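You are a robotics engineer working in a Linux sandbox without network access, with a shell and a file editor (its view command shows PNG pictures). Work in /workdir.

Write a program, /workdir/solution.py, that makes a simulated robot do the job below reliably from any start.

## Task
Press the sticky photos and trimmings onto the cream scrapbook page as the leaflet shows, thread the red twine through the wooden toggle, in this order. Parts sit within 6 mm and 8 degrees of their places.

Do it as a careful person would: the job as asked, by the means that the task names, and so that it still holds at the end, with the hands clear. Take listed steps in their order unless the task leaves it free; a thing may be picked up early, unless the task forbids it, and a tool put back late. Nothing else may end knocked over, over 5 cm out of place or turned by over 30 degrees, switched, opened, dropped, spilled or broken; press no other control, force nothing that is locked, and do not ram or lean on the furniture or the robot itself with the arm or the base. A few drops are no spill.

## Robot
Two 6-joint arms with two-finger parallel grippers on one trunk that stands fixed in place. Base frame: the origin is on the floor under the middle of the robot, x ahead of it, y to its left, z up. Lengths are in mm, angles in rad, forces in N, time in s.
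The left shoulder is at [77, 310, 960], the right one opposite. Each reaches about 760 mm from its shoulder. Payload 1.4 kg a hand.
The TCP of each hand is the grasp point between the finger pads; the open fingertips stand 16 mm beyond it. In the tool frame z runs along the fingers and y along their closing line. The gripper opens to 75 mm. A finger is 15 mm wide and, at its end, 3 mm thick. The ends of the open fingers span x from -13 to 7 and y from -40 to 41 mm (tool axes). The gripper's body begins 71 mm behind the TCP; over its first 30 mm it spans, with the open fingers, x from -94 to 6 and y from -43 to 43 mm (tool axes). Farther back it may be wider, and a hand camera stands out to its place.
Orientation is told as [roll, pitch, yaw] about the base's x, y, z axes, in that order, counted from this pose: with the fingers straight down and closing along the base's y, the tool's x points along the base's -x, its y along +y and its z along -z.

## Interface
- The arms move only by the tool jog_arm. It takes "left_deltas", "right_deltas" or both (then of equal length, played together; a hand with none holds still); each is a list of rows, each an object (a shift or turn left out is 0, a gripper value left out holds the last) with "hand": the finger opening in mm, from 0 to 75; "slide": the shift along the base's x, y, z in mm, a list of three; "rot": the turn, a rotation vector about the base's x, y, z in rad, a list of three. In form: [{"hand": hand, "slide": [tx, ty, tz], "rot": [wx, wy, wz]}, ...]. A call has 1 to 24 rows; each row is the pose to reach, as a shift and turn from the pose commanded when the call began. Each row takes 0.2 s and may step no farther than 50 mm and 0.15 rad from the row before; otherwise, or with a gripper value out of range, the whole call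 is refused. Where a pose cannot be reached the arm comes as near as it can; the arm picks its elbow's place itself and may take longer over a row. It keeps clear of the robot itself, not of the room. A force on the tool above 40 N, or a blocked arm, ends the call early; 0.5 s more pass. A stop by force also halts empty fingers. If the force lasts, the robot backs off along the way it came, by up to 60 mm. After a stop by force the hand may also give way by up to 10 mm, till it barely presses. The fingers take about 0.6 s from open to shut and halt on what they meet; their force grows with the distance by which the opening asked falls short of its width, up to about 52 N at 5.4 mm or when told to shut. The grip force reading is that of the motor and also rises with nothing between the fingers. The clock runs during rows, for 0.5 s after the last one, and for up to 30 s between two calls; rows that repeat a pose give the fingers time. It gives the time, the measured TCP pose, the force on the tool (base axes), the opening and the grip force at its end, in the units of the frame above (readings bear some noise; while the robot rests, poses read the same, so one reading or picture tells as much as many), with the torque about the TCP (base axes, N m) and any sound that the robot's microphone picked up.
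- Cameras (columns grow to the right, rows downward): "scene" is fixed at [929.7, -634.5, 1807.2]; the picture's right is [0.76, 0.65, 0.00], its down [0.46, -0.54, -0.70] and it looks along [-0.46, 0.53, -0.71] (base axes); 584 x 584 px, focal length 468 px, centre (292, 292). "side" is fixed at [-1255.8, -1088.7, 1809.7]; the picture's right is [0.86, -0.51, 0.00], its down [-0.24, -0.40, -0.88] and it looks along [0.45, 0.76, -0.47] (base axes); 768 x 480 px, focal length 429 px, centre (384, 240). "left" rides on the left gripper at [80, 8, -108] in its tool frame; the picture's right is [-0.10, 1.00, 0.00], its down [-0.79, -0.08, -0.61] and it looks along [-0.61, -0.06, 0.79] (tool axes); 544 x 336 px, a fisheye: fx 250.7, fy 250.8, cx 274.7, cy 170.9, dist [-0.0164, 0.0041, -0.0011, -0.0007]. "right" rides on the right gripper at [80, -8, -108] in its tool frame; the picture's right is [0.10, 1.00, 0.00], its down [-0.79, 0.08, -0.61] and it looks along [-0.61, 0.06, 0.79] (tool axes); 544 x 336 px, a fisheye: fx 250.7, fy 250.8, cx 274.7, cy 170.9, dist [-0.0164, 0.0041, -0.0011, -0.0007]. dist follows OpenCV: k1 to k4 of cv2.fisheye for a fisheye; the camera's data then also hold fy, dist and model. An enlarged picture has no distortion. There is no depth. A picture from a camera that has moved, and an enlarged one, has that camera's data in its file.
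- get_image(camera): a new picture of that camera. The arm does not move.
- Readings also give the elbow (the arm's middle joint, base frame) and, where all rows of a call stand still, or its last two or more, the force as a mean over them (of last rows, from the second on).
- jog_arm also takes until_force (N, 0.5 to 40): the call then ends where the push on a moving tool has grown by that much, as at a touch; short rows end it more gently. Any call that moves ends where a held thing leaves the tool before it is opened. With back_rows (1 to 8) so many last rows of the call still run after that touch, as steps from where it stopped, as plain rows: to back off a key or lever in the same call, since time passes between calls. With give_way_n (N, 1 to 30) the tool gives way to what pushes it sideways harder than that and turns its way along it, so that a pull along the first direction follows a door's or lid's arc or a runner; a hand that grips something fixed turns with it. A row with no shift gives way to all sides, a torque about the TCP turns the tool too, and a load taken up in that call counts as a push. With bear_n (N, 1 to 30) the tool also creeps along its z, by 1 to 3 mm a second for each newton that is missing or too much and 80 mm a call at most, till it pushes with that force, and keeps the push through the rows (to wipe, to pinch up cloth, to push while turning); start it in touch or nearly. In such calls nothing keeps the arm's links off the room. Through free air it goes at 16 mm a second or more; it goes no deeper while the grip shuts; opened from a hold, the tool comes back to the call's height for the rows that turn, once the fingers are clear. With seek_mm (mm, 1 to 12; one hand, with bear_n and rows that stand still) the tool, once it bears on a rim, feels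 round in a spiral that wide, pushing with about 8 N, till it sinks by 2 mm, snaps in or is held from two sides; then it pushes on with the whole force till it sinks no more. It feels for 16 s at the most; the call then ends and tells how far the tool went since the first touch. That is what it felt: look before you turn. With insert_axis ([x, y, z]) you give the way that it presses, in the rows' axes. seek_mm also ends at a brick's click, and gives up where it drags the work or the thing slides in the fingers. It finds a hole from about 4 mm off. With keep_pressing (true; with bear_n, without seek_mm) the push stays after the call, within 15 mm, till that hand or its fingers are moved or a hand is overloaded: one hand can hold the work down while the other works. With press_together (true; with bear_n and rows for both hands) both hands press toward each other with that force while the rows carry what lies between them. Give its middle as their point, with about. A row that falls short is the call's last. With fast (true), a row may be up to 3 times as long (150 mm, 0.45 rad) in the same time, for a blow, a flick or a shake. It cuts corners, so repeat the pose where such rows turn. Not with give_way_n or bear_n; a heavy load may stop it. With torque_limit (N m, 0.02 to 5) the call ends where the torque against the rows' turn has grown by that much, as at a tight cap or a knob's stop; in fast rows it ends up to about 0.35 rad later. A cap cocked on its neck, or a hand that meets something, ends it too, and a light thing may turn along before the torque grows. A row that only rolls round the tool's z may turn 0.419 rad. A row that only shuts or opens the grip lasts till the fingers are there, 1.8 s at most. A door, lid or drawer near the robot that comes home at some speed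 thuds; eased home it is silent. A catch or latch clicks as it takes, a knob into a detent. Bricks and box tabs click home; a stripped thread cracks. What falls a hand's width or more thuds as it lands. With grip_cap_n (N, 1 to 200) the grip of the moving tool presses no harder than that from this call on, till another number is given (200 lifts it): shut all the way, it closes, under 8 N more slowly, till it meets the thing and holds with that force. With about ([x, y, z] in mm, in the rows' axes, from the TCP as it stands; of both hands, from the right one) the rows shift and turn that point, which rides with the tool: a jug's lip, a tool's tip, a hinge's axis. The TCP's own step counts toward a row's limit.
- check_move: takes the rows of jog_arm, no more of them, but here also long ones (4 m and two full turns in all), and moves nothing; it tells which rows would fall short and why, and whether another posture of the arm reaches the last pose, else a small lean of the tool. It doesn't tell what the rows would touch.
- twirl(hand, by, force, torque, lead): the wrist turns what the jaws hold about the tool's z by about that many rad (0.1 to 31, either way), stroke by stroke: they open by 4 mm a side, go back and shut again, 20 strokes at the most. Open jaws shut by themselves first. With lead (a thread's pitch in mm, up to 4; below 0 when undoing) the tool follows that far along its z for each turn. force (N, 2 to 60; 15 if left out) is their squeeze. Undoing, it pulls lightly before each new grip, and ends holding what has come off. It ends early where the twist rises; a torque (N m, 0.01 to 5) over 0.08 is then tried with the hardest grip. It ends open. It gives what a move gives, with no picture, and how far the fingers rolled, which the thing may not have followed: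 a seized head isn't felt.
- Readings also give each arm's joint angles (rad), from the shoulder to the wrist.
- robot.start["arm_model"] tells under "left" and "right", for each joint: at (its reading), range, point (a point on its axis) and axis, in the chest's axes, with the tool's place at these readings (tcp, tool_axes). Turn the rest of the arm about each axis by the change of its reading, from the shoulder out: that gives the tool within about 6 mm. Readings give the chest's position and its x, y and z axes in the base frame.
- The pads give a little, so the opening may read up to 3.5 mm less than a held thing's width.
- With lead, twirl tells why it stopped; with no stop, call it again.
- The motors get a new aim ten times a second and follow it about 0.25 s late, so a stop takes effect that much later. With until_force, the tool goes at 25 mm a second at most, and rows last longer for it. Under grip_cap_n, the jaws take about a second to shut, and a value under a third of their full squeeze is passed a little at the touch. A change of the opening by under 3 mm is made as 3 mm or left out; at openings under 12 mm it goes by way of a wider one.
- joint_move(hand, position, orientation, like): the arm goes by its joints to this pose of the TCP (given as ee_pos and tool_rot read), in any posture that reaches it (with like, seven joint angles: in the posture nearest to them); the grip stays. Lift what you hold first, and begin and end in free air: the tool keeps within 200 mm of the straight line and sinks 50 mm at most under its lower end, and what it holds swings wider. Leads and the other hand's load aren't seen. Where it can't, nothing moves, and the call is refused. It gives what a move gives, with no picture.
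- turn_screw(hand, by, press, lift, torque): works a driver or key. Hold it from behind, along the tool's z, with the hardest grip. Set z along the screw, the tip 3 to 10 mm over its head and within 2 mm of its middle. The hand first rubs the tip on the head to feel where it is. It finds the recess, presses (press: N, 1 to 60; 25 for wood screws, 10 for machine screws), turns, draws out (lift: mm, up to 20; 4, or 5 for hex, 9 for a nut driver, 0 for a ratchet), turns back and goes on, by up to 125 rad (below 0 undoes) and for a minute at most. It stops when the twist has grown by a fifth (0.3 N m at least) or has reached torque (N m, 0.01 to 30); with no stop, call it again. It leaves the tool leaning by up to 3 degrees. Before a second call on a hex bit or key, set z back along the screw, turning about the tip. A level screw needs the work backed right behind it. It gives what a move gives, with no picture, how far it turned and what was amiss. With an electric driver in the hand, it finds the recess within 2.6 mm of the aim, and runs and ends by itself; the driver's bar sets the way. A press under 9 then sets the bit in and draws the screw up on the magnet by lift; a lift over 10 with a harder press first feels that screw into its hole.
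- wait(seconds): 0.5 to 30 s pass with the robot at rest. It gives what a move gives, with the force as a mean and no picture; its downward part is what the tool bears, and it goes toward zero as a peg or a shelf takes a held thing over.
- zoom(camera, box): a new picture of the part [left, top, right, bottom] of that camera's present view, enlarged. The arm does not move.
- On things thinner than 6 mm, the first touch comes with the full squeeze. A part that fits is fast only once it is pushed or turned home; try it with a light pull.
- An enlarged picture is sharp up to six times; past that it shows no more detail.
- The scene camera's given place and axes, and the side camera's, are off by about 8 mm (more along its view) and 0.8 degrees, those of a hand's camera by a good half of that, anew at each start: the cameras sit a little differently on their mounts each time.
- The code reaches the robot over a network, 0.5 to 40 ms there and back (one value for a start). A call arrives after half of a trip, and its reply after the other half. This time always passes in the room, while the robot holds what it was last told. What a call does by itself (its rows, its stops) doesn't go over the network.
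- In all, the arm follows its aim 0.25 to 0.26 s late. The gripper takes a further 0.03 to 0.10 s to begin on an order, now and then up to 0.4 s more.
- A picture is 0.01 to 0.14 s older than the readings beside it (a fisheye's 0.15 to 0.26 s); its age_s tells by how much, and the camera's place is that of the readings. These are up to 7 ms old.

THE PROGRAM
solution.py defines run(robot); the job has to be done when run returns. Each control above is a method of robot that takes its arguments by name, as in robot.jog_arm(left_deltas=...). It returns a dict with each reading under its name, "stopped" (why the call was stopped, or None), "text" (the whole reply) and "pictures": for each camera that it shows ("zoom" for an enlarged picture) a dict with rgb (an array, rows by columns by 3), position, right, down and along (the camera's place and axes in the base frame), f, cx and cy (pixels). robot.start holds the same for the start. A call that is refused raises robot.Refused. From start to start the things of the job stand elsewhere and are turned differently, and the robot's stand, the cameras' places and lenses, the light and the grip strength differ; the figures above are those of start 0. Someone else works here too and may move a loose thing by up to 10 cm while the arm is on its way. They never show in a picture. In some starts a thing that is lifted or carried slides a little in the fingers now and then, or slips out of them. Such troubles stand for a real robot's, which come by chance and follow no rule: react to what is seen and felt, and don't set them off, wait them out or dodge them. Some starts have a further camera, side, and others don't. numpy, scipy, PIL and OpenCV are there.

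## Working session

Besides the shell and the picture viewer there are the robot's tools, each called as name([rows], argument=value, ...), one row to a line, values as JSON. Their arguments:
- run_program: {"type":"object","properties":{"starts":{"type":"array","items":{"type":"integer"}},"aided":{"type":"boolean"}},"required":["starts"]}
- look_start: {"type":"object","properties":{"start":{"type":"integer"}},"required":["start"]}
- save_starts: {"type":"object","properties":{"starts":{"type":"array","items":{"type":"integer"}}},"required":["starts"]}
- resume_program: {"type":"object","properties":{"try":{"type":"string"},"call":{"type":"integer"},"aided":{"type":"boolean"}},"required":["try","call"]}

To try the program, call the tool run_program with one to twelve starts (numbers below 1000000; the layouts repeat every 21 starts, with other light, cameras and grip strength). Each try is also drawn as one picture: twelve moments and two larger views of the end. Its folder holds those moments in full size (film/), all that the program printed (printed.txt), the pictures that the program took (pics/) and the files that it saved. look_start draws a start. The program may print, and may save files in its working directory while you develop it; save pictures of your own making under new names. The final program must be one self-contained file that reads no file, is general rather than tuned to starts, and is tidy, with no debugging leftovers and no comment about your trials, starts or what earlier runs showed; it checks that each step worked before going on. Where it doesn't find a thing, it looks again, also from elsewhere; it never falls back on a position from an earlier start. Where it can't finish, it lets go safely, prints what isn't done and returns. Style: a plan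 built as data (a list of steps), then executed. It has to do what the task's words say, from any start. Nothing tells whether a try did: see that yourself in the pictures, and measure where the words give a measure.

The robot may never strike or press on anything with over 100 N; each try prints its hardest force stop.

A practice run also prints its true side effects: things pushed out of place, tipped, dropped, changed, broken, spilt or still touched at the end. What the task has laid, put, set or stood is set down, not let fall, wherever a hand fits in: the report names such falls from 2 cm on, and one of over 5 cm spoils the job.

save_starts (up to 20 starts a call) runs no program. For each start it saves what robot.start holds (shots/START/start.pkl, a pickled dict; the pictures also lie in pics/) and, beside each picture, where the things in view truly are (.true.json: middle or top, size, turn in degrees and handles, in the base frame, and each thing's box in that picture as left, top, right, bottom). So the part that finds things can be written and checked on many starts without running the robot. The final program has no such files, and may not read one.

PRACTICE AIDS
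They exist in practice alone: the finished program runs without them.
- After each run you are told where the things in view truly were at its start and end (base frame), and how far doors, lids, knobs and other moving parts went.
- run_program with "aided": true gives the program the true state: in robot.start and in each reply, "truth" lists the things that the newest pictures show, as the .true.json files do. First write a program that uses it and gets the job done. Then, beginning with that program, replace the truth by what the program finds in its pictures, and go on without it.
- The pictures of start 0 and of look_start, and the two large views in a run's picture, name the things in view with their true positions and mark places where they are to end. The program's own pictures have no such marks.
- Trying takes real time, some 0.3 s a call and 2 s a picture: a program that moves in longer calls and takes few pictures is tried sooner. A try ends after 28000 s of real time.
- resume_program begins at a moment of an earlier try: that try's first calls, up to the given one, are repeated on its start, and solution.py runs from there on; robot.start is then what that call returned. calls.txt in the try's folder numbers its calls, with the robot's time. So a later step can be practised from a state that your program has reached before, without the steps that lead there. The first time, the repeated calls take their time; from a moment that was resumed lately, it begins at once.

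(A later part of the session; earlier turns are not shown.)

```bash
cd /workdir && cat src/h_twine.py src/d_twine.py
```

```text
# ---------------------------------------------------------------- the twine

FREE_END, THROUGH = 42, 58    # how far from its tip the twine is held, and how far it is to stand out of the toggle
TWINE_JAWS, CARRY_Z = 16, 38
TOGGLE_HALF = TOGGLE.outline[0, 0]


def point_on(line, length):
    """The point of a line so far from its tip, going straight on beyond its ends."""
    index = int(np.clip(length, 0, len(line) - 1))
    return line[index] + (length - index) * way_of(line, index)


def way_of(line, index):
    """The direction in which a line runs from its tip inward, about an index."""
    first = int(np.clip(index - 6, 0, max(0, len(line) - 13)))
    return unit(line[min(first + 12, len(line) - 1)] - line[first])


def compass(way):
    return np.degrees(np.arctan2(way[1], way[0]))


class Threader:
    """Puts the twine through the toggle: one hand holds it, tip toward its own camera, and the other watches."""

    def __init__(self, bench):
        self.bench = bench
        self.arm, self.watcher = bench.arms
        self.end = None    # the twine from its tip to near the fingers, in the frame of the hand that holds it

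    @property
    def hole(self):
        """The middle of the toggle's hole; the twine goes in against its x axis."""
        toggle = self.bench.where[TOGGLE]
        return lying(*apply(toggle, HOLE), wrap(heading(toggle), 180))

    def without_red(self, view, margin):
        """Hides the page's red border and the red parts in a picture."""
        for part, pose in self.bench.where.items():
            if redness(np.array(part.colour)) > 0.3:
                view.hide(part.corners(pose, margin))
        inner, outer = (at_height(rectangle(*np.add(PAGE_HALF, out)), PAGE_Z) for out in (-margin, 14 + margin))
        for side in range(4):
            view.hide(np.vstack([inner[[side - 1, side]], outer[[side - 1, side]]]))
        return view

    # -- finding and taking it

    def survey(self, point, distance, half):
        """The longest red strand about a point."""
        point = np.array([*point[:2], floor_at(np.asarray(point)) + 5])
        arm = self.bench.hand_over(point, distance)
        if arm is None:
            return []
        self.bench.look(arm)
        view = self.without_red(arm.picture(point + at_height(half * circle(1, 8), 0)), 3)
        return next(iter(strands(view, lying(*point), half, 8)), [])

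    def find(self, near=None):
        """The twine from tip to tip, roughly."""
        places = [(x, y) for y in (480, -480, 290, -290, 0) for x in (70, -70)]
        for place in places if near is None else [near] + places:
            line = self.survey(place, 300, 130)
            if len(line) > 30:
                line = self.survey((line.min(0) + line.max(0)) / 2, 240, 40 + np.ptp(line, axis=0).max() / 2)
                if len(line) > 90:
                    return line
        raise Failed("the twine was not found")

    def pinch_pose(self, arm, line, length, least_pitch):
        """The most upright pose in which a hand has a point of the twine between its fingertips, or None."""
        terrain, yaw = self.bench.terrain(), compass(way_of(line, length))
        for pitch in range(least_pitch, 36, 5):
            hand = terrain.cleared(frame(attitude(yaw, pitch), point_on(line, length) - 3 * UP), TWINE_JAWS, -0.5)
            if arm.reaches(hand) and arm.reaches(shifted(hand, 45 * UP), 8):
                return hand
        return None

    def measure(self, hand, expected):
        """A stretch of the twine where it lies, from two pictures taken left and right of a pose."""
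        views = []
        for side in (30, -30):
            self.bench.use(self.arm).travel(shifted(hand, 45 * UP + side * hand[:3, 1]), 75)
            self.bench.look(self.arm)
            views.append(self.without_red(self.arm.picture(np.vstack([expected + 18, expected - 18])), 1.5))
        return twine_end(views, expected)

    def pinch(self, arm, hand):
        arm.move(shifted(hand, 28 * UP), opening=TWINE_JAWS)
        self.bench.look(arm)
        arm.move(shifted(hand, 10 * UP), step=10, within=2)
        arm.move(hand, step=5, within=2)
        arm.shut()

    def take(self, near=None):
        line = self.find(near)
        self.arm, self.watcher = sorted(self.bench.arms, key=lambda arm: arm.distance(line.mean(0)))
        ends = [line[::step][:FREE_END + 12] for step in (1, -1)]
        end = min(ends, key=lambda end: abs(compass(end[-1] - end[0])) + 0.5 * norm(end[0] - self.hole[:3, 3]))
        end = self.measure(self.pinch_pose(self.arm, end, FREE_END, 15), end)
        self.pinch(self.arm, self.pinch_pose(self.arm, end, FREE_END, 15))
        self.end = apply(inv(self.arm.pose), end[:FREE_END - 8])

    # -- bringing it into the hole

    def pose_for(self, rotation, depth):
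        """The pose of the hand at which the twine's tip is so deep in the hole (so far before it, if negative)."""
        mouth = apply(self.hole, (TOGGLE_HALF - min(depth, 0), 0, 0.3))
        return frame(rotation, mouth - rotation @ point_on(self.end, max(depth, 0)))

    def best_attitude(self):
        """The attitude of the hand that lines the twine's end up with the hole best, as far as the arm reaches."""
        axis, way, terrain = self.hole[:3, 0], way_of(self.end, 0), self.bench.terrain()
        options = [attitude(*angles) for angles in product(range(-45, 46, 5), range(0, 31, 5), range(-30, 31, 10))]
        options.sort(key=lambda rotation: norm(rotation @ way - axis) + 0.2 * abs(rotation[2, 1])
                     + 0.2 * norm(rotation - self.arm.pose[:3, :3]) / np.sqrt(2))
        for rotation in options:
            far, near, deep = (self.pose_for(rotation, depth) for depth in (-24, -4, 24))
            if terrain.admits(shifted(near, -2 * UP), 4):
                if all(self.arm.reaches(pose, 10) for pose in (far, at_level(far, CARRY_Z), near, deep)):
                    return rotation
        raise Failed("no hand brings the twine to the toggle")

    def carry(self):
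        arm = self.arm
        arm.move(at_level(arm.pose, CARRY_Z), step=8, learn=False)
        hand = self.bench.terrain().cleared(self.pose_for(self.best_attitude(), -24), 4, 8)
        arm.move(at_level(hand, CARRY_Z), step=12)
        arm.move(hand, step=6)

    def post_watcher(self):
        """Has the other hand look along the toggle from the side."""
        watcher, hole = self.watcher, self.hole
        side = 1 if watcher.side == "right" else -1
        for yaw, distance in product((90, 80, 70, 60), (320, 350)):
            rotation, camera = attitude(heading(hole) + side * yaw, 25), watcher.camera[:3, 3]
            pose = frame(rotation, hole[:3, 3] + rotation @ (distance * unit(camera) - camera))
            if watcher.reaches(pose):
                watcher.travel(pose, 75)
                self.bench.look(watcher)
                return
        raise Failed("the other hand cannot watch the toggle")

    def sight(self, expected):
        """The twine near an expected stretch by the toggle, as both hands see it; None if it does not show."""
        bench = self.bench
        bench.look(self.arm)
        around = np.vstack([expected + 10, expected - 10, TOGGLE.corners(bench.where[TOGGLE], 4)])
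        views = [arm.picture(around) for arm in (self.arm, self.watcher)]
        flat = spread_of((2, 2, 0.05), (0.05, 0.05, 3))
        toggle, share = fit_part(views[0], views[0].likeness(TOGGLE.colour), TOGGLE, bench.where[TOGGLE], flat)
        if share > 0.5:
            bench.where[TOGGLE] = toggle
        return twine_end([self.without_red(view, 1.5) for view in views], expected)

    def see_end(self):
        """Measures the twine's free end in the hand anew."""
        line = self.sight(apply(self.arm.pose, self.end))
        if line is None:
            raise Failed("the end of the twine does not show")
        line = np.vstack([apply(inv(self.arm.pose), line), 4 * UP])
        run = np.r_[0, np.cumsum(norm(np.diff(line, axis=0), axis=1))][:, None]
        powers, trust = np.array([0, 1, 3]), np.clip(run / 6, 0.1, 1)
        curve = np.linalg.lstsq(trust * run ** powers, trust * line, rcond=None)[0]
        self.end = np.arange(run[-1, 0] - 8)[:, None] ** powers @ curve

    def line_up(self):
        """Brings the tip to the hole's mouth. The joints settle well only if they go on the same way, so it
        corrects while it advances, and backs off if that was not enough."""
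        arm, terrain = self.arm, self.bench.terrain()
        self.see_end()
        rotation = self.best_attitude()
        for allowed in (1.2, 1.2, 1.5, 1.5, 2):
            for lead in (18, 13, 9, 5.5, 2.5):
                arm.move(terrain.cleared(self.pose_for(rotation, -lead), 4, 1), step=2.5)
                if lead == 9:
                    self.see_end()
            if norm(gap(self.pose_for(arm.pose[:3, :3], -2.5), arm.pose)[:3] @ self.hole[:3, 1:3]) < allowed:
                break
        return rotation

    def insert(self):
        """Pushes the tip into the hole; False if it does not come out on the far side."""
        arm, terrain, rotation = self.arm, self.bench.terrain(), self.line_up()
        deepest = int(norm(self.end[0])) - 14
        for depth in (3, 10, deepest):
            arm.move(terrain.cleared(self.pose_for(rotation, depth), 4, 2), step=2.5)
        out = int(deepest - 2 * TOGGLE_HALF)
        line = self.sight(apply(arm.pose, self.end[:out]))
        if line is None:
            return False
        line = apply(inv(self.hole), line)
        return line[0, 0] < -12 and norm(point_on(line, -TOGGLE_HALF - line[0, 0])[1:]) < 5.5

    # -- feeding it through

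    def both_sides(self, arm):
        """The twine on the near side of the toggle and on the far side, each from the toggle outward."""
        hole = self.hole
        poses = (hole @ frame(attitude(0, pitch, roll), (10, 0, 50))
                 for pitch in range(0, 31, 5) for roll in (0, 15, -15))
        self.bench.use(arm).travel(next(pose for pose in poses if arm.reaches(pose, 6)), 75)
        self.bench.look(arm)
        view = self.without_red(arm.picture(apply(hole, at_height(rectangle(70, 40), -8))), 1.5)
        lines = [line[::step] for line in strands(view, hole @ lying(0, 0, -8), 90, 6) for step in (1, -1)]
        sides = []
        for side in (1, -1):
            start = apply(hole, (side * 8, 0, -8))
            runs = [line[norm(line - start, axis=1).argmin():] for line in lines]
            runs = [run for run in runs if len(run) > 6 and norm(run[0] - start) < 11
                    and side * way_of(run, 0) @ hole[:3, 0] > 0.4]
            run = max(runs, key=len, default=None)
            sides.append([] if run is None else resampled(np.vstack([apply(hole, (side * TOGGLE_HALF, 0, -8)), run[3:]])))
        return sides

    def feed(self):
        """Pushes the twine on through the toggle, stroke by stroke."""
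        arm, terrain = min(self.bench.arms, key=lambda arm: arm.distance(self.hole[:3, 3])), self.bench.terrain()
        for _ in range(7):
            near, far = self.both_sides(arm)
            if len(far) >= THROUGH:
                return
            if not (len(far) and len(near) > 20):
                raise Failed("the twine does not run through the toggle")
            near[:, 2] = PAGE_Z + TWINE_RADIUS
            options = (self.pinch_pose(arm, near, length, 5) for length in range(40, 23, -2))
            hand = next(hand for hand in options if hand is not None and hand[2, 3] < PAGE_Z + 2)
            self.pinch(arm, hand)
            level = frame(attitude(-heading(hand)) @ hand[:3, :3])
            arm.move(self.hole @ shifted(level, (TOGGLE_HALF + 12 + 0.3 * slope(hand), 0, -5)), step=3)
            arm.grip(TWINE_JAWS)


# ---------------------------------------------------------------- finding the twine

def redness(colour):
    """High for the twine's red, low for wood and for what is orange or yellow."""
    return colour[..., 0] + 1.5 * np.minimum(colour[..., 1], 0)


def follow_strand(red, start, angle):
    """Walks along a striped strand in a map with 2 cells per mm, from a cell in a direction, 2 mm a step."""
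    ahead, sideways, path = np.arange(2.0, 19), np.linspace(-5, 5, 11), [np.array(start, float)]
    for _ in range(125):
        angles = angle + np.radians(np.arange(-24, 25, 4))
        ways = np.c_[np.cos(angles), np.sin(angles)]
        ink = sample(red, (path[-1] + ahead[:, None] * ways[:, None])[..., ::-1]).mean(1)
        best = (ink * (1 - 0.5 * (angles - angle) ** 2)).argmax()
        if ink[best] < 0.1:
            break
        angle, way, side = angles[best], ways[best], ways[best][::-1] * [-1, 1]
        point = path[-1] + 4 * way
        stripe = point + sideways[:, None, None] * side + np.arange(-7, 8)[:, None] * way
        weight = sample(red, stripe[..., ::-1]).mean(1)
        path.append(point + side * (weight @ sideways) / max(weight.sum(), 1e-6))
    way = unit(path[-1] - path[max(0, len(path) - 4)]) if len(path) > 1 else np.array([np.cos(angle), np.sin(angle)])
    beyond = np.arange(-10.0, 14)
    stripe = path[-1] + beyond[:, None, None] * way + np.arange(-2, 3)[:, None] * way[::-1] * [-1, 1]
    last = beyond[sample(red, stripe[..., ::-1]).max(1) > 0.3].max(initial=-4)
    end = path[-1] + last * way
    return [point for point in path[:-5]] + [point for point in path[-5:] if (end - point) @ way > 2] + [end]


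def strands(view, plane, half, count):
    """Red strands as they would lie on a plane, the longest first; each as points 1 mm apart."""
    red, in_sight, grid = top_view(view, redness(chroma(view.smooth) - view.tint), plane, half, 0.5)
    red = cv2.GaussianBlur(red.clip(0).astype(np.float32), (0, 0), 1)
    red = cv2.morphologyEx(red, cv2.MORPH_TOPHAT, cv2.getStructuringElement(cv2.MORPH_ELLIPSE, (15, 15)))
    red = np.pad((np.clip((red - 0.1) / 0.25, 0, 1) * in_sight)[1:-1, 1:-1], 1)
    ridge = cv2.GaussianBlur(red, (0, 0), 4) - 2 * cv2.GaussianBlur(red, (0, 0), 16)
    found = []
    for _ in range(count):
        _, strength, _, (column, row) = cv2.minMaxLoc(ridge)
        if strength < 0.02:
            break
        angles = np.radians(np.arange(0, 180, 6))
        spokes = (row, column) + np.arange(-18, 19)[:, None] * np.c_[np.cos(angles), np.sin(angles)][:, None]
        angle = angles[sample(red, spokes[..., ::-1]).mean(1).argmax()]
        path = np.array(follow_strand(red, (row, column), angle)[::-1] + follow_strand(red, (row, column), angle + np.pi)[1:])
        cv2.polylines(ridge, [np.vstack([path, (row, column)])[:, ::-1].astype(np.int32)], False, 0, 24)
        if len(path) > 3:
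            found.append(resampled(grid[0, 0] + path / 2 @ plane[:3, :2].T))
    return sorted(found, key=len, reverse=True)


def resampled(points):
    """A line through points, smoothed a little, as points 1 mm apart."""
    run = np.r_[0, np.cumsum(norm(np.diff(points, axis=0), axis=1))]
    even = np.linspace(0, run[-1], max(2, int(round(run[-1])) + 1))
    points = np.stack([np.interp(even, run, axis) for axis in points.T], 1)
    return savgol_filter(points, min(21, (len(points) - 1) | 1), 2, axis=0) if len(points) > 5 else points


def end_in_view(view, expected):
    """The twine from its tip inward, on the plane that faces the camera through an expected stretch of it."""
    way = unit(expected[-1] - expected[0])
    side = unit(np.cross(expected[0] - view.pose[:3, 3], way))
    plane = frame(np.c_[way, side, np.cross(way, side)], (expected[0] + expected[-1]) / 2)
    options = [line[::step] for line in strands(view, plane, (len(expected) / 2 + 25, 30), 4) for step in (1, -1)]
    options = [line for line in options if len(line) > 8 and unit(line[8] - line[0]) @ way > 0.6]
    return min(options, key=lambda line: norm(line[0] - expected[0]), default=None)


def twine_end(views, expected):
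    """The twine from its tip inward, about as far as an expected stretch, from two pictures; None if not seen."""
    lines = [end_in_view(view, expected) for view in views]
    if any(line is None for line in lines):
        return None
    eyes = [view.pose[:3, 3] for view in views]
    first, second = unit(lines[0][:len(expected)] - eyes[0]), unit(lines[1] - eyes[1])
    base, points = eyes[1] - eyes[0], []
    for index, ray in enumerate(first):
        off = second @ unit(np.cross(ray, base))
        match = np.abs(off[:2 * index + 8]).argmin()
        normal = np.cross(second[match], second[min(match + 2, len(second) - 1)] - second[max(match - 2, 0)])
        if abs(off[match]) * norm(lines[1][match] - eyes[1]) < 2.5:
            points.append(eyes[0] + ray * (base @ normal) / (ray @ normal))
    return resampled(np.array(points)) if len(points) > 8 else None
```

```bash
cd /workdir && cat src/e_arm.py src/f_plan.py
```

```text
# ---------------------------------------------------------------- arms

# A hand's own frame is at the middle of the fingers' flat ends: x away from the camera, y along the
# closing line, z back along the fingers.
FINGERS_DOWN = np.diag([-1.0, 1.0, -1.0])
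HAND_IN_TOOL = frame(FINGERS_DOWN, (2, 0, 16))
END_HALF = 5.0                                                 # half the length of a finger's flat end
CAMERA_HOUSING = np.array([(x, y, z) for x, z in ((-124, 103), (-95, 100)) for y in (-30, -10, 10, 30)])
BEAM_X, BEAM_Z = 143, 840                                      # front and top of the robot's beam, base frame
FRICTION = np.array([1.5, 15, 6, 4, 5, 4.0]) * 1e-3            # rad by which each joint trails its command
STIFFNESS = np.array([80, 80, 80, 40, 10, 10]) * 1e3           # N mm per rad
SMALLEST_STEP = np.array([0.5, 1, 1, 2, 3, 4]) * 1e-3
HOVER_Z, GRIP_N = 42.0, 10
WORKING_JOINTS = np.array([0, 1, 1, 1, np.pi / 2, 0])


class Linkage:
    """The kinematics of an arm in the base frame, from the robot's own description."""

    def __init__(self, start, side):
        model = start["arm_model"][side]
        chest = frame(np.array(start["chest axes"]).T, start["chest position"])
        moving = [i for i, (low, high) in enumerate(model["range"]) if high > low]
        self.zero, self.limits = np.array(model["at"])[moving], np.array(model["range"])[moving]
        self.points = apply(chest, model["point"])[moving]
        self.axes = unit(np.array(model["axis"])[moving] @ chest[:3, :3].T)
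        tool = chest @ frame(np.array(model["tool_axes"]).T, model["tcp"])
        self.hand = frame(Rotation.from_matrix(tool[:3, :3]).as_matrix(), tool[:3, 3]) @ HAND_IN_TOOL
        self.wrist = self.points[5] + self.axes[5] * (self.axes[5] @ (self.points[4] - self.points[5]))

    def forward(self, joints):
        """The hand's pose and its Jacobian."""
        rotation, shift, points, axes = np.eye(3), np.zeros(3), [], []
        for axis, point, angle in zip(self.axes, self.points, joints - self.zero):
            points.append(rotation @ point + shift)
            axes.append(rotation @ axis)
            rotation = rotation @ turn(axis * angle)
            shift = points[-1] - rotation @ point
        pose = frame(rotation, shift) @ self.hand
        return pose, np.vstack([np.cross(axes, pose[:3, 3] - points).T, np.transpose(axes)])

    def inverse(self, pose):
        """The joints for a pose, elbow up, and the reach to spare (below zero if it falls short)."""
        (base, shoulder, elbow, knuckle), (upright, hinge, _, _, tilt, roll) = self.points[:4], self.axes
        moved = pose @ inv(self.hand)
        swing = angle_about(upright, self.wrist - base, apply(moved, self.wrist) - base)
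        back = turn(-swing * upright)
        wrist, rotation = base + back @ (apply(moved, self.wrist) - base), back @ moved[:3, :3]
        lean = np.arcsin(np.clip([hinge @ rotation @ roll, hinge @ roll], -1, 1))
        sideways = (lean[0] - lean[1]) * np.sign(np.cross(tilt, roll) @ hinge)
        pitch = angle_about(hinge, turn(sideways * tilt) @ roll, rotation @ roll)
        spin = angle_about(roll, tilt, (turn(pitch * hinge) @ turn(sideways * tilt)).T @ rotation @ tilt)
        span = wrist - turn(pitch * hinge) @ (self.wrist - knuckle) - shoulder
        upper, fore = elbow - shoulder, knuckle - elbow
        cosine = (span @ span - upper @ upper - fore @ fore) / (2 * norm(upper) * norm(fore))
        bend = np.arccos(np.clip(cosine, -1, 1)) - angle_about(hinge, upper, fore)
        lift = angle_about(hinge, upper + turn(bend * hinge) @ fore, span)
        joints = self.zero + [swing, lift, bend, pitch - lift - bend, sideways, spin]
        middle = self.limits.mean(1)
        return middle + wrap(joints - middle, 2 * np.pi), norm(upper) + norm(fore) - norm(span)


class Arm:
    """Moves a hand in the board frame, and learns from each picture how its readings err."""

    # Spreads of the errors: joint zeros, sag, joint gains, the hand, the board, and a local remainder.
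    LOCAL = np.array([1.2] * 3 + [0.004] * 3)
    SPREADS = np.r_[[0.025] * 5, 0.05, [0.02] * 4, [0.006] * 6, [1.5] * 3, [0.01] * 3,
                    15, 15, 15, 0.003, 0.003, 0.025, LOCAL]

    def __init__(self, robot, side):
        self.robot, self.side = robot, side
        self.linkage = Linkage(robot.start, side)
        self.board = np.eye(4)
        self.errors, self.doubt = np.zeros(len(self.SPREADS)), np.diag(self.SPREADS ** 2)
        self.droop, self.resting, self.parked = np.zeros(6), True, False
        self.read(robot.start)
        self.command, self.aim = self.reading, self.joints
        self.overview = View(robot.start["pictures"][side])
        self.camera, self.tint = inv(self.reading) @ self.overview.told, np.zeros(2)

    def read(self, reply):
        rotation = Rotation.from_euler("xyz", reply[f"{self.side}_tool_rot"]).as_matrix() @ FINGERS_DOWN
        self.reading = frame(rotation, reply[f"{self.side}_ee_pos"]) @ HAND_IN_TOOL
        self.joints = self.linkage.inverse(self.reading)[0]
        self.opening = reply[f"{self.side}_gripper_width"]
        self.force = np.array(reply.get(f"{self.side}_mean force", reply[f"{self.side}_wrist_force"]))

    # -- where the hand truly is

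    def error_model(self, joints):
        """The hand's pose by the readings, and how each error would move it."""
        pose, jacobian = self.linkage.forward(joints)
        pose, spin = inv(self.board) @ pose, np.kron(np.eye(2), self.board[:3, :3].T)
        jacobian = spin @ jacobian
        load = -(jacobian[2] + np.cross(jacobian[3:].T, pose[:3, :3] @ (30, 0, 80))[:, 2]) / 400
        board = np.eye(6)
        board[:3, 3:] = np.cross(np.eye(3), pose[:3, 3]).T
        return pose, np.hstack([jacobian, (jacobian * load)[:, 1:5], jacobian * (joints - WORKING_JOINTS),
                                np.kron(np.eye(2), pose[:3, :3]), board, np.eye(6)])

    @property
    def pose(self):
        pose, model = self.error_model(self.joints)
        return nudged(pose, model @ self.errors)

    def solve(self, pose):
        """The joint readings at which the hand truly has a pose, and the reach to spare."""
        joints, spare = self.linkage.inverse(self.board @ pose)
        for _ in range(2):
            joints, spare = self.linkage.inverse(self.board @ nudged(pose, -self.error_model(joints)[1] @ self.errors))
        low, high = self.linkage.limits.T
        return joints, min(spare, 100 * (joints - low).min(), 100 * (high - joints).min())

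    def reaches(self, pose, spare=14):
        x, _, z = apply(self.board @ pose, CAMERA_HOUSING).T
        return np.maximum(x - BEAM_X, z - BEAM_Z).min() > 12 and self.solve(pose)[1] > spare

    def bearing(self, point):
        """The direction of a point from the shoulder, in degrees."""
        x, y, _ = point - apply(inv(self.board), self.linkage.points[0])
        return np.degrees(np.arctan2(y, x))

    def distance(self, point):
        return norm((point - apply(inv(self.board), self.linkage.points[0]))[:2])

    def picture(self, around=None):
        """A picture from where the hand is believed to be, enlarged around some points if given."""
        self.settle()
        if around is None:
            view = View(self.robot.get_image(camera=self.side)["pictures"][self.side])
        else:
            self.overview.pose = self.pose @ self.camera
            view = View(self.robot.zoom(camera=self.side, box=self.overview.box(around))["pictures"]["zoom"])
        view.pose, view.tint = self.pose @ self.camera, self.tint
        self.hide_fingers(view)
        return view

    def hide_fingers(self, view):
        half = self.opening / 2
        for side in (1, -1):
            corners = [(-7, -1, -1), (-7, 5, -1), (7, -1, -1), (7, 5, -1), (-9, 9, 15), (22, -1, 15), (-9, -1, 15),
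                       (-9, 32, 65), (-9, -1, 65), (60, -1, 65), (60, 32, 65)]
            view.hide(apply(self.pose, [(x, side * (half + y), z) for x, y, z in corners]))
        view.hide(apply(self.pose, [(x, y, z) for x in (-5, 90) for y in (-75, 75) for z in (72, 120)]))

    def look(self, covers=()):
        """Takes a picture and corrects the belief about the hand's pose by the marks that nothing covers."""
        view = self.picture()
        fingers = view.hidden.copy()
        for corners in covers:
            view.hide(corners)
        believed, model = self.pose, self.error_model(self.joints)[1]
        lever = np.eye(6)
        lever[:3, 3:] = np.cross(np.eye(3), view.pose[:3, 3] - believed[:3, 3]).T
        spread = lever @ (model @ self.doubt @ model.T + np.diag(self.LOCAL ** 2)) @ lever.T
        fine = ((1, 5), (2, 3), (2, 2))
        coarse = [((0, 50), (0, 25), (0, 12), (1, 10)) + fine, ((0, 25), (1, 14), (1, 8)) + fine]
        searches = coarse if np.trace(spread[:3, :3]) > 150 else [fine, ((0, 14), (1, 8)) + fine]
        best = max((fit_camera(view, view.pose, view.pose, spread, stages) for stages in searches), key=itemgetter(0))
        if best[0] < 1.35:
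            wide = spread + spread_of(8, 1)
            slips = [shifted(best[2], (x, y, 0)) for x, y in ((10, 0), (-10, 0), (0, 10), (0, -10))]
            others = [fit_camera(view, pose, view.pose, wide, fine[1:]) for pose in slips]
            other = max(others + [fit_camera(view, view.pose, view.pose, wide, coarse[1])], key=itemgetter(0))
            best = other if other[0] > best[0] + 0.3 else best
        score, met, camera, information = best
        view.located = met > 40 and score > 0.7
        if view.located:
            noise = inv(lever.T @ information @ lever + np.diag(0.01 / self.LOCAL ** 2)) * 0.5
            surprise = gap(camera @ inv(self.camera), believed)
            gain = self.doubt @ model.T @ inv(model @ self.doubt @ model.T + noise)
            self.errors = self.errors + gain @ surprise
            self.doubt = self.doubt - gain @ model @ self.doubt
            view.pose = self.pose @ self.camera
            view.measure_tint()
        view.hidden, self.tint = fingers, view.tint
        return view

    def find_fingertips(self):
        """Places the camera on the hand by where the fingertips show at two openings."""
        rows, values = [np.array([[0, 0, 0, 1.0]])], [[1.65]]
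        for opening in (30, 75):
            self.grip(opening)
            view = self.picture(apply(self.pose, [(-END_HALF, y, 0) for y in (-55, 55)]))
            for side in (1, -1):
                corner = np.array([-END_HALF, side * self.opening / 2, 0])
                ray = self.camera[:3, :3] @ fingertip_ray(view, view.pixels(corner + (0, side * 1.65, 0), self.camera))
                off_ray = np.eye(3) - np.outer(ray, ray)
                rows.append(np.c_[off_ray, -side * off_ray[:, 1]])
                values.append(off_ray @ corner)
        rows, values = np.vstack(rows), np.hstack(values)
        answer = np.linalg.lstsq(rows, values, rcond=None)[0]
        if np.abs(rows @ answer - values).max() > 0.8 or norm(answer[:3] - self.camera[:3, 3]) > 20:
            raise Failed("the fingertips do not show where they can be")
        self.camera = frame(self.camera[:3, :3], answer[:3])

    # -- moving

    def jog(self, aims, opening=None, **options):
        """Commands the joints to each aim in turn; False if the robot ended that early."""
        poses, before = [self.command], self.reading
        for aim in aims:
            last, change = poses[-1], gap(self.linkage.forward(aim)[0], poses[-1])
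            count = 1 + int(max(norm(change[:3]) / 45, norm(change[3:]) / 0.14))
            poses += [nudged(last, change * (k + 1) / count) for k in range(count)]
        complete = True
        while complete and len(poses) > 1:
            tools = [pose @ inv(HAND_IN_TOOL) for pose in poses[:25]]
            rows = [{"slide": c[:3].tolist(), "rot": c[3:].tolist()} for c in (gap(t, tools[0]) for t in tools[1:])]
            if opening is not None:
                rows = [dict(row, hand=float(np.clip(opening, 0, 75))) for row in rows]
            reply = self.robot.jog_arm(**{f"{self.side}_deltas": rows}, **options)
            self.read(reply)
            complete = not reply["stopped"] and "out of reach" not in reply["text"]
            if complete:
                poses = poses[len(rows):]
            elif "now the measured one" in reply["text"]:
                poses = [self.reading]
            else:
                way = [nudged(a, gap(b, a) * k / 10) for a, b in zip(poses, poses[1:25]) for k in range(11)]
                poses = [min(way, key=lambda pose: norm(gap(pose, self.reading) * [1, 1, 1, 50, 50, 50]))]
        self.command, self.resting, self.parked = poses[0], False, False
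        self.aim = self.linkage.inverse(self.command)[0]
        kept = np.exp(-0.03 - norm(gap(self.reading, before) * [1, 1, 1, 100, 100, 100]) / 150)
        fade = np.r_[np.ones(len(self.errors) - 6), [kept] * 6]
        self.errors, self.doubt = fade * self.errors, self.doubt * np.outer(fade, fade)
        self.doubt[-6:, -6:] += np.diag((1 - kept ** 2) * self.LOCAL ** 2)
        return complete

    def follow(self, path, opening=None, learn=True):
        """Runs through joint positions with the command leading by as much as each joint trails."""
        aims, held = [], self.joints
        for joints in path:
            way = np.sign(joints - held) * (np.abs(joints - held) > SMALLEST_STEP)
            held = np.where(way, joints, held)
            aims.append(np.clip(held + way * FRICTION + self.droop, *self.linkage.limits.T))
        complete = self.jog([*aims, aims[-1]], opening)
        if complete and learn:
            self.settle()
            self.droop = np.clip(self.droop + 0.4 * way ** 2 * (held - self.joints), -0.03, 0.03)
        return complete

    def settle(self):
        for _ in range(6):
            if not self.resting:
                before = self.reading
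                self.read(self.robot.wait(seconds=0.5))
                self.resting = norm(gap(self.reading, before)[:3]) < 0.4

    def line(self, pose, step):
        """Joint positions along the straight way to a pose."""
        start = self.pose
        change = gap(pose, start)
        count = 1 + int(max(norm(change[:3]) / step, norm(change[3:]) / 0.1))
        path, spare = zip(*(self.solve(nudged(start, change * (k + 1) / count)) for k in range(count)))
        if min(spare) < 0:
            raise Failed(f"the way is out of the {self.side} arm's reach")
        return path

    def move(self, pose, step=30.0, within=None, opening=None, learn=True):
        """Goes straight to a pose, and corrects what is left till it is within a distance of it."""
        complete = self.follow(self.line(pose, step), opening, learn)
        for _ in range(6 if within else 0):
            if not complete or norm(gap(pose, self.pose) * [1, 1, 1, 30, 30, 30]) < within:
                break
            complete = self.follow(self.line(pose, step))
        return complete

    def grip(self, opening, **options):
        return self.jog([self.aim] * 4, opening, **options)

    def shut(self):
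        return self.grip(0, grip_cap_n=GRIP_N)

    def push(self, force):
        """Bears on what the hand touches with a force (N, board axes)."""
        torque = (self.board[:3, :3] @ force) @ self.linkage.forward(self.joints)[1][:3]
        lead = torque / STIFFNESS + np.tanh(torque / 200) * FRICTION + self.droop
        shares = (0.25, 0.5, 0.75, 1, 1, 1, 1, 1)
        return self.jog([self.aim + share * (self.joints + lead - self.aim) for share in shares])

    def vantage(self, point, distance, above=0.0):
        """A pose from which the camera has a point some degrees off the fingertips, on their open side."""
        sight = attitude(pitch=-above) @ unit(-self.camera[:3, 3])
        for pitch in range(0, 46, 5):
            for swing in (0, 15, -15):
                rotation = attitude(self.bearing(point) + swing, pitch)
                pose = frame(rotation, point - rotation @ (distance * sight + self.camera[:3, 3]))
                if pose[2, 3] > 45 and self.reaches(pose):
                    return pose
        return None

    def park(self):
        point = self.linkage.points[0] * [1, 1, 0] + (220, 130 if self.side == "left" else -130, 960)
        if not self.parked:
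            self.rise()
            self.move(inv(self.board) @ frame(point=point), step=40, learn=False)
        self.parked = True

    def rise(self, z=HOVER_Z):
        if self.pose[2, 3] < z - 4:
            self.move(at_level(self.pose, z), step=12, learn=False)

    def travel(self, pose, opening=None):
        """Goes over everything that lies about to a pose at hovering height or above."""
        self.rise()
        if not self.move(pose, opening=opening):
            raise Failed(f"the {self.side} arm was stopped on its way")


# ---------------------------------------------------------------- choosing how to take a part

PITCHES = range(0, 36, 5)
JAW_PLAY = 14.0    # by how much the fingers open wider than what they go round


def finger_ends(opening):
    corners = (-END_HALF, 0), (END_HALF, 0), (END_HALF + 6, 6)
    return np.array([(x, side * (opening / 2 + y), z) for x, z in corners for y in (0, 3) for side in (1, -1)])


class Terrain:
    """The height of what lies about, from pairs of a part and its pose."""
    CORNER = np.array([-400, -700])

    def __init__(self, things):
        self.heights = np.full((801, 1401), TABLE_Z, np.float32)
        self.add(at_height(rectangle(*MAT_HALF), 0))
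        self.add(at_height(rectangle(*PAGE_HALF), PAGE_Z))
        for corners in sorted((part.corners(pose, 3) for part, pose in things), key=lambda c: c[:, 2].max()):
            self.add(corners)

    def add(self, corners):
        hull = cv2.convexHull((corners[:, :2] - self.CORNER)[:, ::-1].astype(np.int32))
        cv2.fillConvexPoly(self.heights, hull, float(corners[:, 2].max()))

    def under(self, points):
        cells = np.clip(points[:, :2] - self.CORNER, 0, np.array(self.heights.shape) - 1).astype(int)
        return self.heights[tuple(cells.T)]

    def admits(self, hand, opening):
        """Whether a hand can be at a pose without its fingers or its camera meeting anything."""
        fingers, housing = apply(hand, finger_ends(opening)), apply(hand, CAMERA_HOUSING)
        return (fingers[:, 2] > self.under(fingers) - 1).all() and (housing[:, 2] > self.under(housing) + 7).all()

    def cleared(self, hand, opening, margin=0.0):
        """A hand's pose, raised as far as its fingers need to be clear."""
        fingers = apply(hand, finger_ends(opening))
        return shifted(hand, max(0, margin + (self.under(fingers) - fingers[:, 2]).max()) * UP)

    def highest(self, part, pose, margin, to=None):
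        """The highest thing under a part, or under its way to another pose."""
        outline = at_height(along(part.outline + margin * unit(part.outline), 5)[0], 0)
        change = gap(pose if to is None else to, pose)
        shares = np.linspace(0, 1, 2 + int(norm(change[:3]) / 10))
        return max(self.under(apply(nudged(pose, share * change), outline * scale)).max()
                   for share in shares for scale in (1, 0.5))


@dataclass
class Carry:
    """One way to take a part from where it lies to a target."""
    arm: Arm
    hand: np.ndarray      # the hand's pose in the part's frame
    width: float
    target: np.ndarray
    lean: float           # degrees by which the part's far edge is still up when its near edge touches down

    @property
    def opening(self):
        return min(75.0, self.width + JAW_PLAY)


def touchdown(part, target, tilt, hand, width):
    """The hand's pose when a part, tilted in a way, or else a finger first touches where the part is to lie."""
    pose = target @ frame(tilt)
    low = apply(pose, np.vstack([at_height(part.outline, 0), apply(hand, finger_ends(width))]))[:, 2].min()
    return shifted(pose, (target[2, 3] - low) * UP) @ hand


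def choose_carry(arms, terrain, part, pose, target):
    """The most upright way in which one hand can take a part to a target, or None."""
    options = [(pitch + 3 * lean + (1 if part.stitched else 7) * rank, hold, pitch, lean)
               for rank, hold in enumerate(part.holds)
               for pitch in PITCHES for lean in (range(0, 21, 5) if abs(hold[2]) == 90 else [0])]
    for _, (x, y, yaw, width), pitch, lean in sorted(options):
        slant = np.sin(np.radians(pitch))
        hand = lying(x, y, part.pinch, yaw) @ frame(attitude(pitch=pitch), (3 * slant, 0, END_HALF * slant))
        ends = pose @ hand, touchdown(part, target, attitude(pitch=lean), hand, width)
        if all(terrain.admits(end, width + JAW_PLAY) for end in ends):
            for arm in arms:
                if all(arm.reaches(end) for end in ends) and all(arm.reaches(at_level(end, HOVER_Z), 6) for end in ends):
                    return Carry(arm, hand, width, target, lean)
    return None


def free_spots(arms, terrain, part):
    """Poses at which the page has room for a part, those that both arms reach most easily first."""
    spots = [lying(x, y, PAGE_Z, yaw) for yaw in (0, 45, -45) for x in range(-115, 116, 15) for y in range(-120, 121, 15)]
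    spots.sort(key=lambda spot: max(arm.distance(spot[:3, 3]) for arm in arms) + abs(heading(spot)))
    for spot in spots:
        if (np.abs(part.corners(spot)[:, :2]) < PAGE_HALF).all() and terrain.highest(part, spot, 8) == PAGE_Z:
            yield spot


def choose_route(arms, terrain, part, pose):
    """The next carry of a part: to its place if one hand can do that, else to a spot from which one can."""
    carry = choose_carry(arms, terrain, part, pose, part.target)
    spots = islice(free_spots(arms, terrain, part), 60)
    while carry is None:
        spot = next(spots, None)
        if spot is None:
            raise Failed(f"no hand can bring the {part.name} to its place")
        carry = choose_carry(arms, terrain, part, pose, spot)
        if carry and not choose_carry(arms, terrain, part, spot, part.target):
            carry = None
    return carry


def choose_touch(arms, terrain, point):
    """An arm and the most upright pose in which its shut fingertips touch a point."""
    for pitch in PITCHES:
        for swing in (0, 25, -25, 50, -50):
            for arm in arms:
                rotation = attitude(arm.bearing(point) + swing, pitch)
                hand = frame(rotation, point + rotation @ (END_HALF * min(1, pitch / 5), 0, 0))
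                housing = apply(hand, CAMERA_HOUSING)
                if arm.reaches(hand, 16) and (housing[:, 2] > terrain.under(housing) + 10).all():
                    return arm, hand
    raise Failed("no hand reaches there")
```

```bash
cd /workdir && cat src/g_job.py dev/spy.py dev/mk.py dev/x6.py dev/x5.py
```

```text
# ---------------------------------------------------------------- the work on the page

PRESS_N = 15
GOOD, FAIR = np.array([3.2, 4.0]), np.array([4.5, 6.0])    # mm and degrees off a place: the aim, and the limit


class Bench:
    """The robot, what it knows of the things on the table, and what it does with the parts."""

    def __init__(self, robot):
        self.robot = robot
        self.arms = [Arm(robot, side) for side in ("left", "right")]
        self.scene = None
        self.where, self.pressed = {}, set()

    def terrain(self, without=None):
        return Terrain([(part, pose) for part, pose in self.where.items() if part is not without])

    def look(self, arm, held=None):
        """A picture in which the hand's place is fixed; held is a part in that hand with its pose there."""
        arm.settle()
        poses = {**self.where, **({held[0]: arm.pose @ held[1]} if held else {})}
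        return arm.look([part.corners(pose, 3) for part, pose in poses.items()])

    def use(self, arm):
        """Clears the way for one arm."""
        for other in self.arms:
            if other is not arm:
                other.park()
        return arm

    # -- looking about

    def scene_view(self, around):
        box = self.scene.box(around)
        view = View(self.robot.zoom(camera="scene", box=box)["pictures"]["zoom"])
        view.pose, view.tint = self.scene.pose, self.scene.tint
        return view

    def find_page(self):
        self.use(None)
        self.scene = View(self.robot.get_image(camera="scene")["pictures"]["scene"])
        board = search_board(self.scene)
        if board is not None:
            close = self.scene_view(apply(board, at_height(rectangle(200, 200), 0)))
            board = fit_board(close, board)
        if board is None:
            raise Failed("the page is not in sight")
        close.measure_tint()
        self.scene.pose, self.scene.tint = close.pose, close.tint
        for arm in self.arms:
            arm.board = board

    def calibrate(self, arm):
        """Finds a hand's fingertips in its camera, and the hand over the page."""
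        self.use(arm).travel(arm.vantage(PAGE_Z * UP, 270))
        arm.find_fingertips()
        if not self.look(arm).located:
            raise Failed(f"the {arm.side} hand's camera does not make out the page")

    def hand_over(self, point, distance):
        """Brings the nearer hand's camera to a distance from a point; gives that arm, or None if neither reaches."""
        for arm in sorted(self.arms, key=lambda arm: arm.distance(point)):
            pose = arm.vantage(point, distance, 12)
            if pose is not None:
                self.use(arm).travel(pose, 75)
                return arm
        return None

    def views_about(self, near=None):
        """Pictures of the table, each with the middle of what it shows; first from over a point if one is given."""
        def by_hand(x, y):
            arm = self.hand_over(np.array([x, y, 0.0]), 300)
            if arm is not None:
                yield self.look(arm), (x, y)

        if near is not None:
            yield from by_hand(*near[:2])
        self.use(None)
        for y in (290, -290, 0):
            yield self.scene_view(at_height(rectangle(200, 230) + (0, y), 0)), (0, y)
        for y in (300, -300, 0, 480, -480):
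            for x in (-60, 60):
                yield from by_hand(x, y)

    def locate(self, parts, near=None):
        """Looks for parts all over the table, from one place after another, till each has been seen."""
        found = {}
        for view, middle in self.views_about(near):
            for part in parts:
                last = heading(self.where.get(part, part.target))
                sure, pose = spot_part(view, part, middle, 260, last)
                if sure > found.get(part, 1.15):
                    found[part], self.where[part] = sure, pose
            parts = [part for part in parts if found.get(part, 0) < 1.4]
            if not parts:
                return
        if any(part not in found for part in parts):
            raise Failed("not found: " + ", ".join(part.name for part in parts if part not in found))

    def inspect(self, arm, part):
        """Measures where a part lies from where a hand is; False if it does not show."""
        last = self.where[part]
        _, pose = spot_part(self.look(arm), part, last[:2, 3], 140, heading(last))
        if pose is not None:
            below = self.terrain(part).under(pose[None, :3, 3])[0]
            supports = {floor_at(pose[:3, 3]), below if below > PAGE_Z else REST_Z}
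            pose = resting_pose(arm.picture(part.corners(pose, 12)), part, pose, supports)
        if pose is not None:
            self.where[part] = pose
        return pose is not None

    def sits(self, part, limits):
        pose, target = self.where[part], part.target
        off = norm(gap(pose, target)[:3]), np.degrees(norm(gap(pose, target)[3:]))
        return (off < limits).all()

    # -- moving parts

    def pick(self, part, carry):
        """Takes a part off its support; False if it was not where it was expected or was not caught."""
        arm, expected = self.use(carry.arm), self.where[part]
        arm.travel(at_level(expected @ carry.hand, HOVER_Z + min(0, expected[2, 3])), carry.opening)
        if not self.inspect(arm, part):
            self.locate([part], expected[:3, 3])
            return False
        if norm(gap(self.where[part], expected) * [1, 1, 1, 50, 50, 50]) > 8:
            return False
        hand = self.where[part] @ carry.hand
        if not (arm.move(shifted(hand, 10 * UP), within=2.5) and arm.move(hand, step=6, within=1.8)):
            return False
        arm.shut()
        if abs(arm.opening - carry.width) < 3.5:
            return True
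        arm.grip(carry.opening)
        return False

    def set_down(self, part, carry):
        """Carries the part in the fingers to its target and lets go there; False if it was lost on the way."""
        arm, grip = carry.arm, inv(carry.arm.pose) @ self.where[part]
        terrain, start = self.terrain(part), self.where[part]
        level = max(terrain.highest(part, start, 10, carry.target), REST_Z) + 12
        aim = touchdown(part, carry.target, attitude(pitch=carry.lean), inv(grip), carry.width)
        arm.move(shifted(arm.pose, (level - start[2, 3]) * UP), step=12, learn=False)
        arm.move(shifted(aim, (level - carry.target[2, 3]) * UP), step=20)
        for height in (5, 3):
            self.look(arm, (part, grip))
            pose = held_pose(arm.picture(part.corners(arm.pose @ grip, 12)), part, arm.pose @ grip)
            if pose is None or arm.opening < 0.5 * carry.width:
                return False
            grip = inv(arm.pose) @ pose
            aim = next(self.landings(part, carry, inv(grip), terrain), aim)
            arm.move(shifted(aim, height * UP), step=10, within=1.5)
        arm.move(shifted(aim, -1.5 * UP), step=3, learn=False)
        arm.grip(min(75, arm.opening + 9))
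        self.where[part] = carry.target
        return True

    @staticmethod
    def landings(part, carry, hand, terrain):
        """Poses of the hand for setting a part down that may have tipped in the grip, the most level first."""
        tipped = carry.hand[:3, :3] @ hand[:3, :3].T
        tipped = Rotation.from_matrix(attitude(-heading(tipped)) @ tipped).as_rotvec()
        for share in (0, 0.5, 1):
            aim = touchdown(part, carry.target, attitude(pitch=carry.lean) @ turn(share * tipped), hand, carry.width)
            if carry.arm.reaches(aim, 5) and terrain.admits(aim, carry.width):
                yield aim

    def place(self, part):
        """Brings a part to its place."""
        for attempt in range(9):
            if self.sits(part, GOOD if attempt < 5 else FAIR):
                return
            carry = choose_route(self.arms, self.terrain(part), part, self.where[part])
            if self.pick(part, carry):
                self.pressed.discard(part)
                delivered = self.set_down(part, carry)
                carry.arm.rise()
                if not (delivered and self.inspect(carry.arm, part)):
                    carry.arm.grip(75)
                    self.locate([part], carry.arm.pose[:3, 3] * [1, 1, 0])
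        raise Failed(f"the {part.name} does not come to its place")

    def press(self, part):
        """Presses a part onto the page with the shut fingertips, and sees that it has stayed in its place."""
        arms = sorted(self.arms, key=lambda arm: arm.parked)
        arm, hand = choose_touch(arms, self.terrain(), apply(self.where[part], part.height * UP))
        self.use(arm).travel(at_level(hand, HOVER_Z), 0)
        self.look(arm)
        if arm.opening > 3:
            arm.shut()
        arm.move(shifted(hand, 5 * UP), step=12, within=2)
        arm.move(shifted(hand, -UP), step=3, learn=False)
        arm.push(-PRESS_N * UP)
        if -8 < arm.pose[2, 3] - hand[2, 3] < 3 and arm.force[2] > PRESS_N / 3:
            self.pressed.add(part)
        arm.rise()
        if not self.inspect(arm, part):
            self.locate([part], hand[:3, 3])

    def stick(self, part):
        for _ in range(3):
            if not self.sits(part, FAIR):
                self.place(part)
            self.press(part)
            if part in self.pressed and self.sits(part, FAIR):
                return
        raise Failed(f"the {part.name} does not stay in its place")


import pickle,time,traceback,functools
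LOG=[]; CALLS=[]; TRUTH={}; STATE={}
np.set_printoptions(precision=1,suppress=True,linewidth=190)
class Spy:
    def __init__(s,robot):
        pickle.dump({k:v for k,v in robot.start.items() if k!='pictures'},open('start.pkl','wb')); s.r=robot; s.start=robot.start; s.Refused=robot.Refused; s.n=0; s.t=0
        s.note(robot.start); STATE['robot']=s
        if 'wooden toggle' in TRUTH: STATE['page']=np.array(TRUTH['wooden toggle']['centre'])+[75,-220,-18]
    def note(s,r):
        for t in r.get('truth',[]): TRUTH[t['name']]=t
    def __getattr__(s,k):
        f=getattr(s.r,k)
        def g(**kw):
            s.n+=1
            t0=time.time(); r=f(**kw); r['real']=time.time()-t0; s.t=r.get('t',s.t); s.note(r)
            open('progress.txt','a').write('%d %s t=%s real=%.1f\n'%(s.n,k,r.get('t'),r['real']))
            CALLS.append((s.n,k,kw,{a:b for a,b in r.items() if a not in('pictures',)}))
            if r.get('stopped'): say('STOP',k,r['stopped'])
            if r.get('sound') or r.get('sounds'): say('SOUND',r.get('sound') or r.get('sounds'))
            return r
        return g
def say(*a):
    r=STATE['robot']; open('trace.txt','a').write('%4d %5.0f '%(r.n,r.t)+' '.join(str(x) for x in a)+'\n')
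def tr(part):
    for k,t in TRUTH.items():
        if part.name in k and 'page' in STATE: return np.r_[np.array(t['centre'])-STATE['page'],wrap(t.get('yaw',0)+90),t.get('tilt',0)]
def p6(P): return None if P is None else np.r_[P[:3,3],heading(P),slope(P)]
def dump():
    pickle.dump(LOG,open('log.pkl','wb')); pickle.dump(CALLS,open('calls.pkl','wb'))
def keep(key,view,*extra):
    lens=dict(view.lens); lens['rgb']=cv2.imencode('.jpg',view.rgb,[1,95])[1]
    LOG.append((f"{STATE['robot'].n} {key}",lens,view.pose,np.packbits(view.hidden),view.tint,*extra))
def hook(owner,name,after):
    f=getattr(owner,name) if owner else globals()[name]
    @functools.wraps(f)
    def g(*a,**k):
        r=f(*a,**k); after(r,*a,**k); return r
    setattr(owner,name,g) if owner else globals().__setitem__(name,g)
def bare(l): return dict({k:v for k,v in l.items() if k!='truth'},rgb=l['rgb'].shape)
def checkpoint(b,tag,extra=None):
    d=dict(extra=extra,where={p.name:P for p,P in b.where.items()},pressed=[p.name for p in b.pressed],page=STATE.get('page'),scene=(bare(b.scene.lens),b.scene.pose,b.scene.tint),
           arms=[{k:v for k,v in vars(a).items() if k not in('robot','linkage','overview')} for a in b.arms],linkage=[vars(a.linkage) for a in b.arms],lens=[bare(a.overview.lens) for a in b.arms])
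    pickle.dump(d,open(f"cp_{STATE['robot'].n}_{tag}.pkl",'wb'))
def restore(robot,blob):
    import base64,zlib
    d=pickle.loads(zlib.decompress(base64.b64decode(blob))); b=Bench.__new__(Bench); b.robot=robot; N={p.name:p for p in PARTS}
    b.where={N[k]:P for k,P in d['where'].items()}; b.pressed={N[k] for k in d['pressed']}; STATE['page']=d['page']; STATE['extra']=d.get('extra')
    def view(l): l=dict(l); l['rgb']=np.zeros(l['rgb'],np.uint8); return View(l)
    b.scene=view(d['scene'][0]); b.scene.pose,b.scene.tint=d['scene'][1:]; b.arms=[]
    for s,l,lens in zip(d['arms'],d['linkage'],d['lens']):
        a=Arm.__new__(Arm); vars(a).update(s); a.robot=robot; a.linkage=Linkage.__new__(Linkage); vars(a.linkage).update(l); a.overview=view(lens); b.arms.append(a)
    return b
def _look(v,a,covers=()):
    if not v.located: say('NOT LOCATED',a.side,p6(a.pose)); keep('unlocated',v)
hook(Arm,'look',_look)
hook(None,'resting_pose',lambda r,v,p,g,s:(say('  rest',p.name,p6(r),'true',tr(p)),keep('rest '+p.name,v,p.name,r if r is not None else g)))
hook(None,'held_pose',lambda r,v,p,e:(say('  held',p.name,p6(r),'moved',None if r is None else gap(r,e)*[1,1,1,57,57,57],'true',tr(p)),keep('held '+p.name,v,p.name,r if r is not None else e)))
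hook(None,'spot_part',lambda r,v,p,*a:(say('  spot',p.name,'%.2f'%r[0],p6(r[1])) if r[0]<1.4 and (r[1] is not None or a[1]<200) or a[1]>200 and r[1] is not None else None, keep('nospot '+p.name,v) if r[1] is None and a[1]<200 else None))
hook(None,'choose_route',lambda c,arms,T,p,P:say('route',p.name,c.arm.side,'hand',p6(c.hand),'to',p6(c.target),'lean',c.lean))
hook(Bench,'pick',lambda r,b,p,c:say('  pick',r,'open',c.arm.opening,'miss',gap(c.arm.pose,b.where[p]@c.hand)[:3]))
hook(Bench,'set_down',lambda r,b,p,c:say('  set',r,'open',c.arm.opening))
hook(Arm,'push',lambda r,a,f:say('  push',r,a.side,p6(a.pose),'F',a.force))
hook(Bench,'stick',lambda r,b,p:(say('DONE',p.name,'off',p6(b.where[p])-p6(p.target),'true',None if tr(p) is None else tr(p)-p6(p.target)),checkpoint(b,p.name.split()[-2])))
hook(Bench,'calibrate',lambda r,b,a:say('calibrated',a.side,a.camera[:3,3],a.tint*100))
def _end(r,views,e):
    say('  end',None if r is None else (len(r),r[[0,len(r)//2,-1]].ravel()),'exp',e[[0,-1]].ravel())
    for v in views: keep('end',v,None,r if r is not None else e)
hook(None,'twine_end',_end)
hook(None,'strands',lambda r,v,pl,h,n:(say('  strands',[len(x) for x in r],r[0][[0,-1]].ravel() if r else ''),keep('strands',v,None,np.vstack(r) if r else np.zeros((0,3)))) if n>4 else None)
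def snap(b,a,key,around=None):
    v=b.look(a); keep(key+' raw',v)
    if around is not None: v=a.picture(around); keep(key+' zoom',v)
    return v
def scene(b,key,c,h=70): keep(key+' scene',b.scene_view(np.asarray(c)+at_height(rectangle(h,h),0)))
def tw():
    t=TRUTH.get('red twine'); return None if t is None else (np.array(t['centre'])-STATE['page'],t['top_z']-STATE['page'][2],(np.array(t['corners'])-STATE['page'])[:,:2].ravel())
_fc=fit_camera
def fit_camera(*a):
    r=_fc(*a); STATE['scores']=STATE.get('scores',[])+[r[0]]; return r
def _look2(v,a,covers=()):
    s=STATE.pop('scores'); 
    if max(s)<1 or int(np.argmax(s[-4:])+len(s)-4)==int(np.argmax(s))>1 and max(s)>max(s[:2])+.1: say('  look',a.side,np.array(s)*100,p6(a.pose)); keep('weak look',v)
hook(Arm,'look',_look2)

def _see(r,t): say('  see',p6(t.arm.pose),'tip in hand',t.end[0],'way',way_of(t.end,0)*100,'tip in hole',apply(inv(t.hole)@t.arm.pose,t.end[0]))
hook(Threader,'see_end',_see)
hook(Threader,'best_attitude',lambda r,t:say('  att',Rotation.from_matrix(r).as_euler('ZYX',degrees=True)))

hook(Threader,'line_up',lambda r,t:say('  lined',apply(inv(t.hole)@t.arm.pose,t.end[0])))
hook(Threader,'insert',lambda r,t:say('  inserted',r,p6(t.arm.pose),tw(),tr(TOGGLE)))
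hook(Threader,'both_sides',lambda r,t,a:say('  sides',[len(x) for x in r],[x[[0,len(x)//2,-1],:2].ravel() for x in r if len(x)],tw(),tr(TOGGLE)))
hook(Threader,'pinch',lambda r,t,a,h:say('  pinch',p6(h),'got',p6(a.pose),a.opening,a.force))
import sys,glob,base64,zlib
src=''.join(open(f).read() for f in sorted(glob.glob('/workdir/src/*.py')))+open('/workdir/dev/spy.py').read()
if len(sys.argv)>2:
    src+='\nBLOB=%r\n'%base64.b64encode(zlib.compress(open(glob.glob(sys.argv[2])[0],'rb').read())).decode()
src+=open(sys.argv[1]).read()
open('/workdir/solution.py','w').write(src); exec(compile(src,'solution.py','exec'),{'__name__':'__main__'}); print(len(src))
def run(robot):
    robot=Spy(robot)
    try:
        b=restore(robot,BLOB); t=Threader(b); t.end=STATE['extra']; a=t.arm; w=t.watcher
        t.carry(); t.post_watcher(); t.insert(); a.grip(TWINE_JAWS); a.rise(); checkpoint(b,'in',t.end)
        t.feed(); b.use(None); scene(b,'up',t.hole[:3,3],110)
    except Exception: say(traceback.format_exc()); print(traceback.format_exc())
    finally: dump()
def run(robot):
    robot=Spy(robot)
    try:
        b=Bench(robot); b.find_page(); b.locate(PARTS)
        for a in b.arms[::-1]: b.calibrate(a)
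        for p in (WHEEL,TOGGLE): b.stick(p)
        t=Threader(b); t.take(); a=t.arm; say('took',a.opening,p6(a.pose),t.end[[0,-1]].ravel(),tw()); checkpoint(b,'took',t.end)
        box=lambda:apply(a.pose,[(x,y,0) for x in(-50,40) for y in(-45,45)])
        snap(b,a,'shut',box()); scene(b,'shut',a.pose[:3,3])
        a.move(at_level(a.pose,30),step=8); snap(b,a,'lift',box()); scene(b,'lift',a.pose[:3,3]); say(tw())
        t.carry(); snap(b,a,'there',box()); scene(b,'there',a.pose[:3,3],110); say(tw(),p6(a.pose))
        t.post_watcher(); snap(b,t.watcher,'watch',box()); checkpoint(b,'there',t.end)
        t.sight(apply(a.pose,t.end))
    except Exception: say(traceback.format_exc()); print(traceback.format_exc())
    finally: dump()
```

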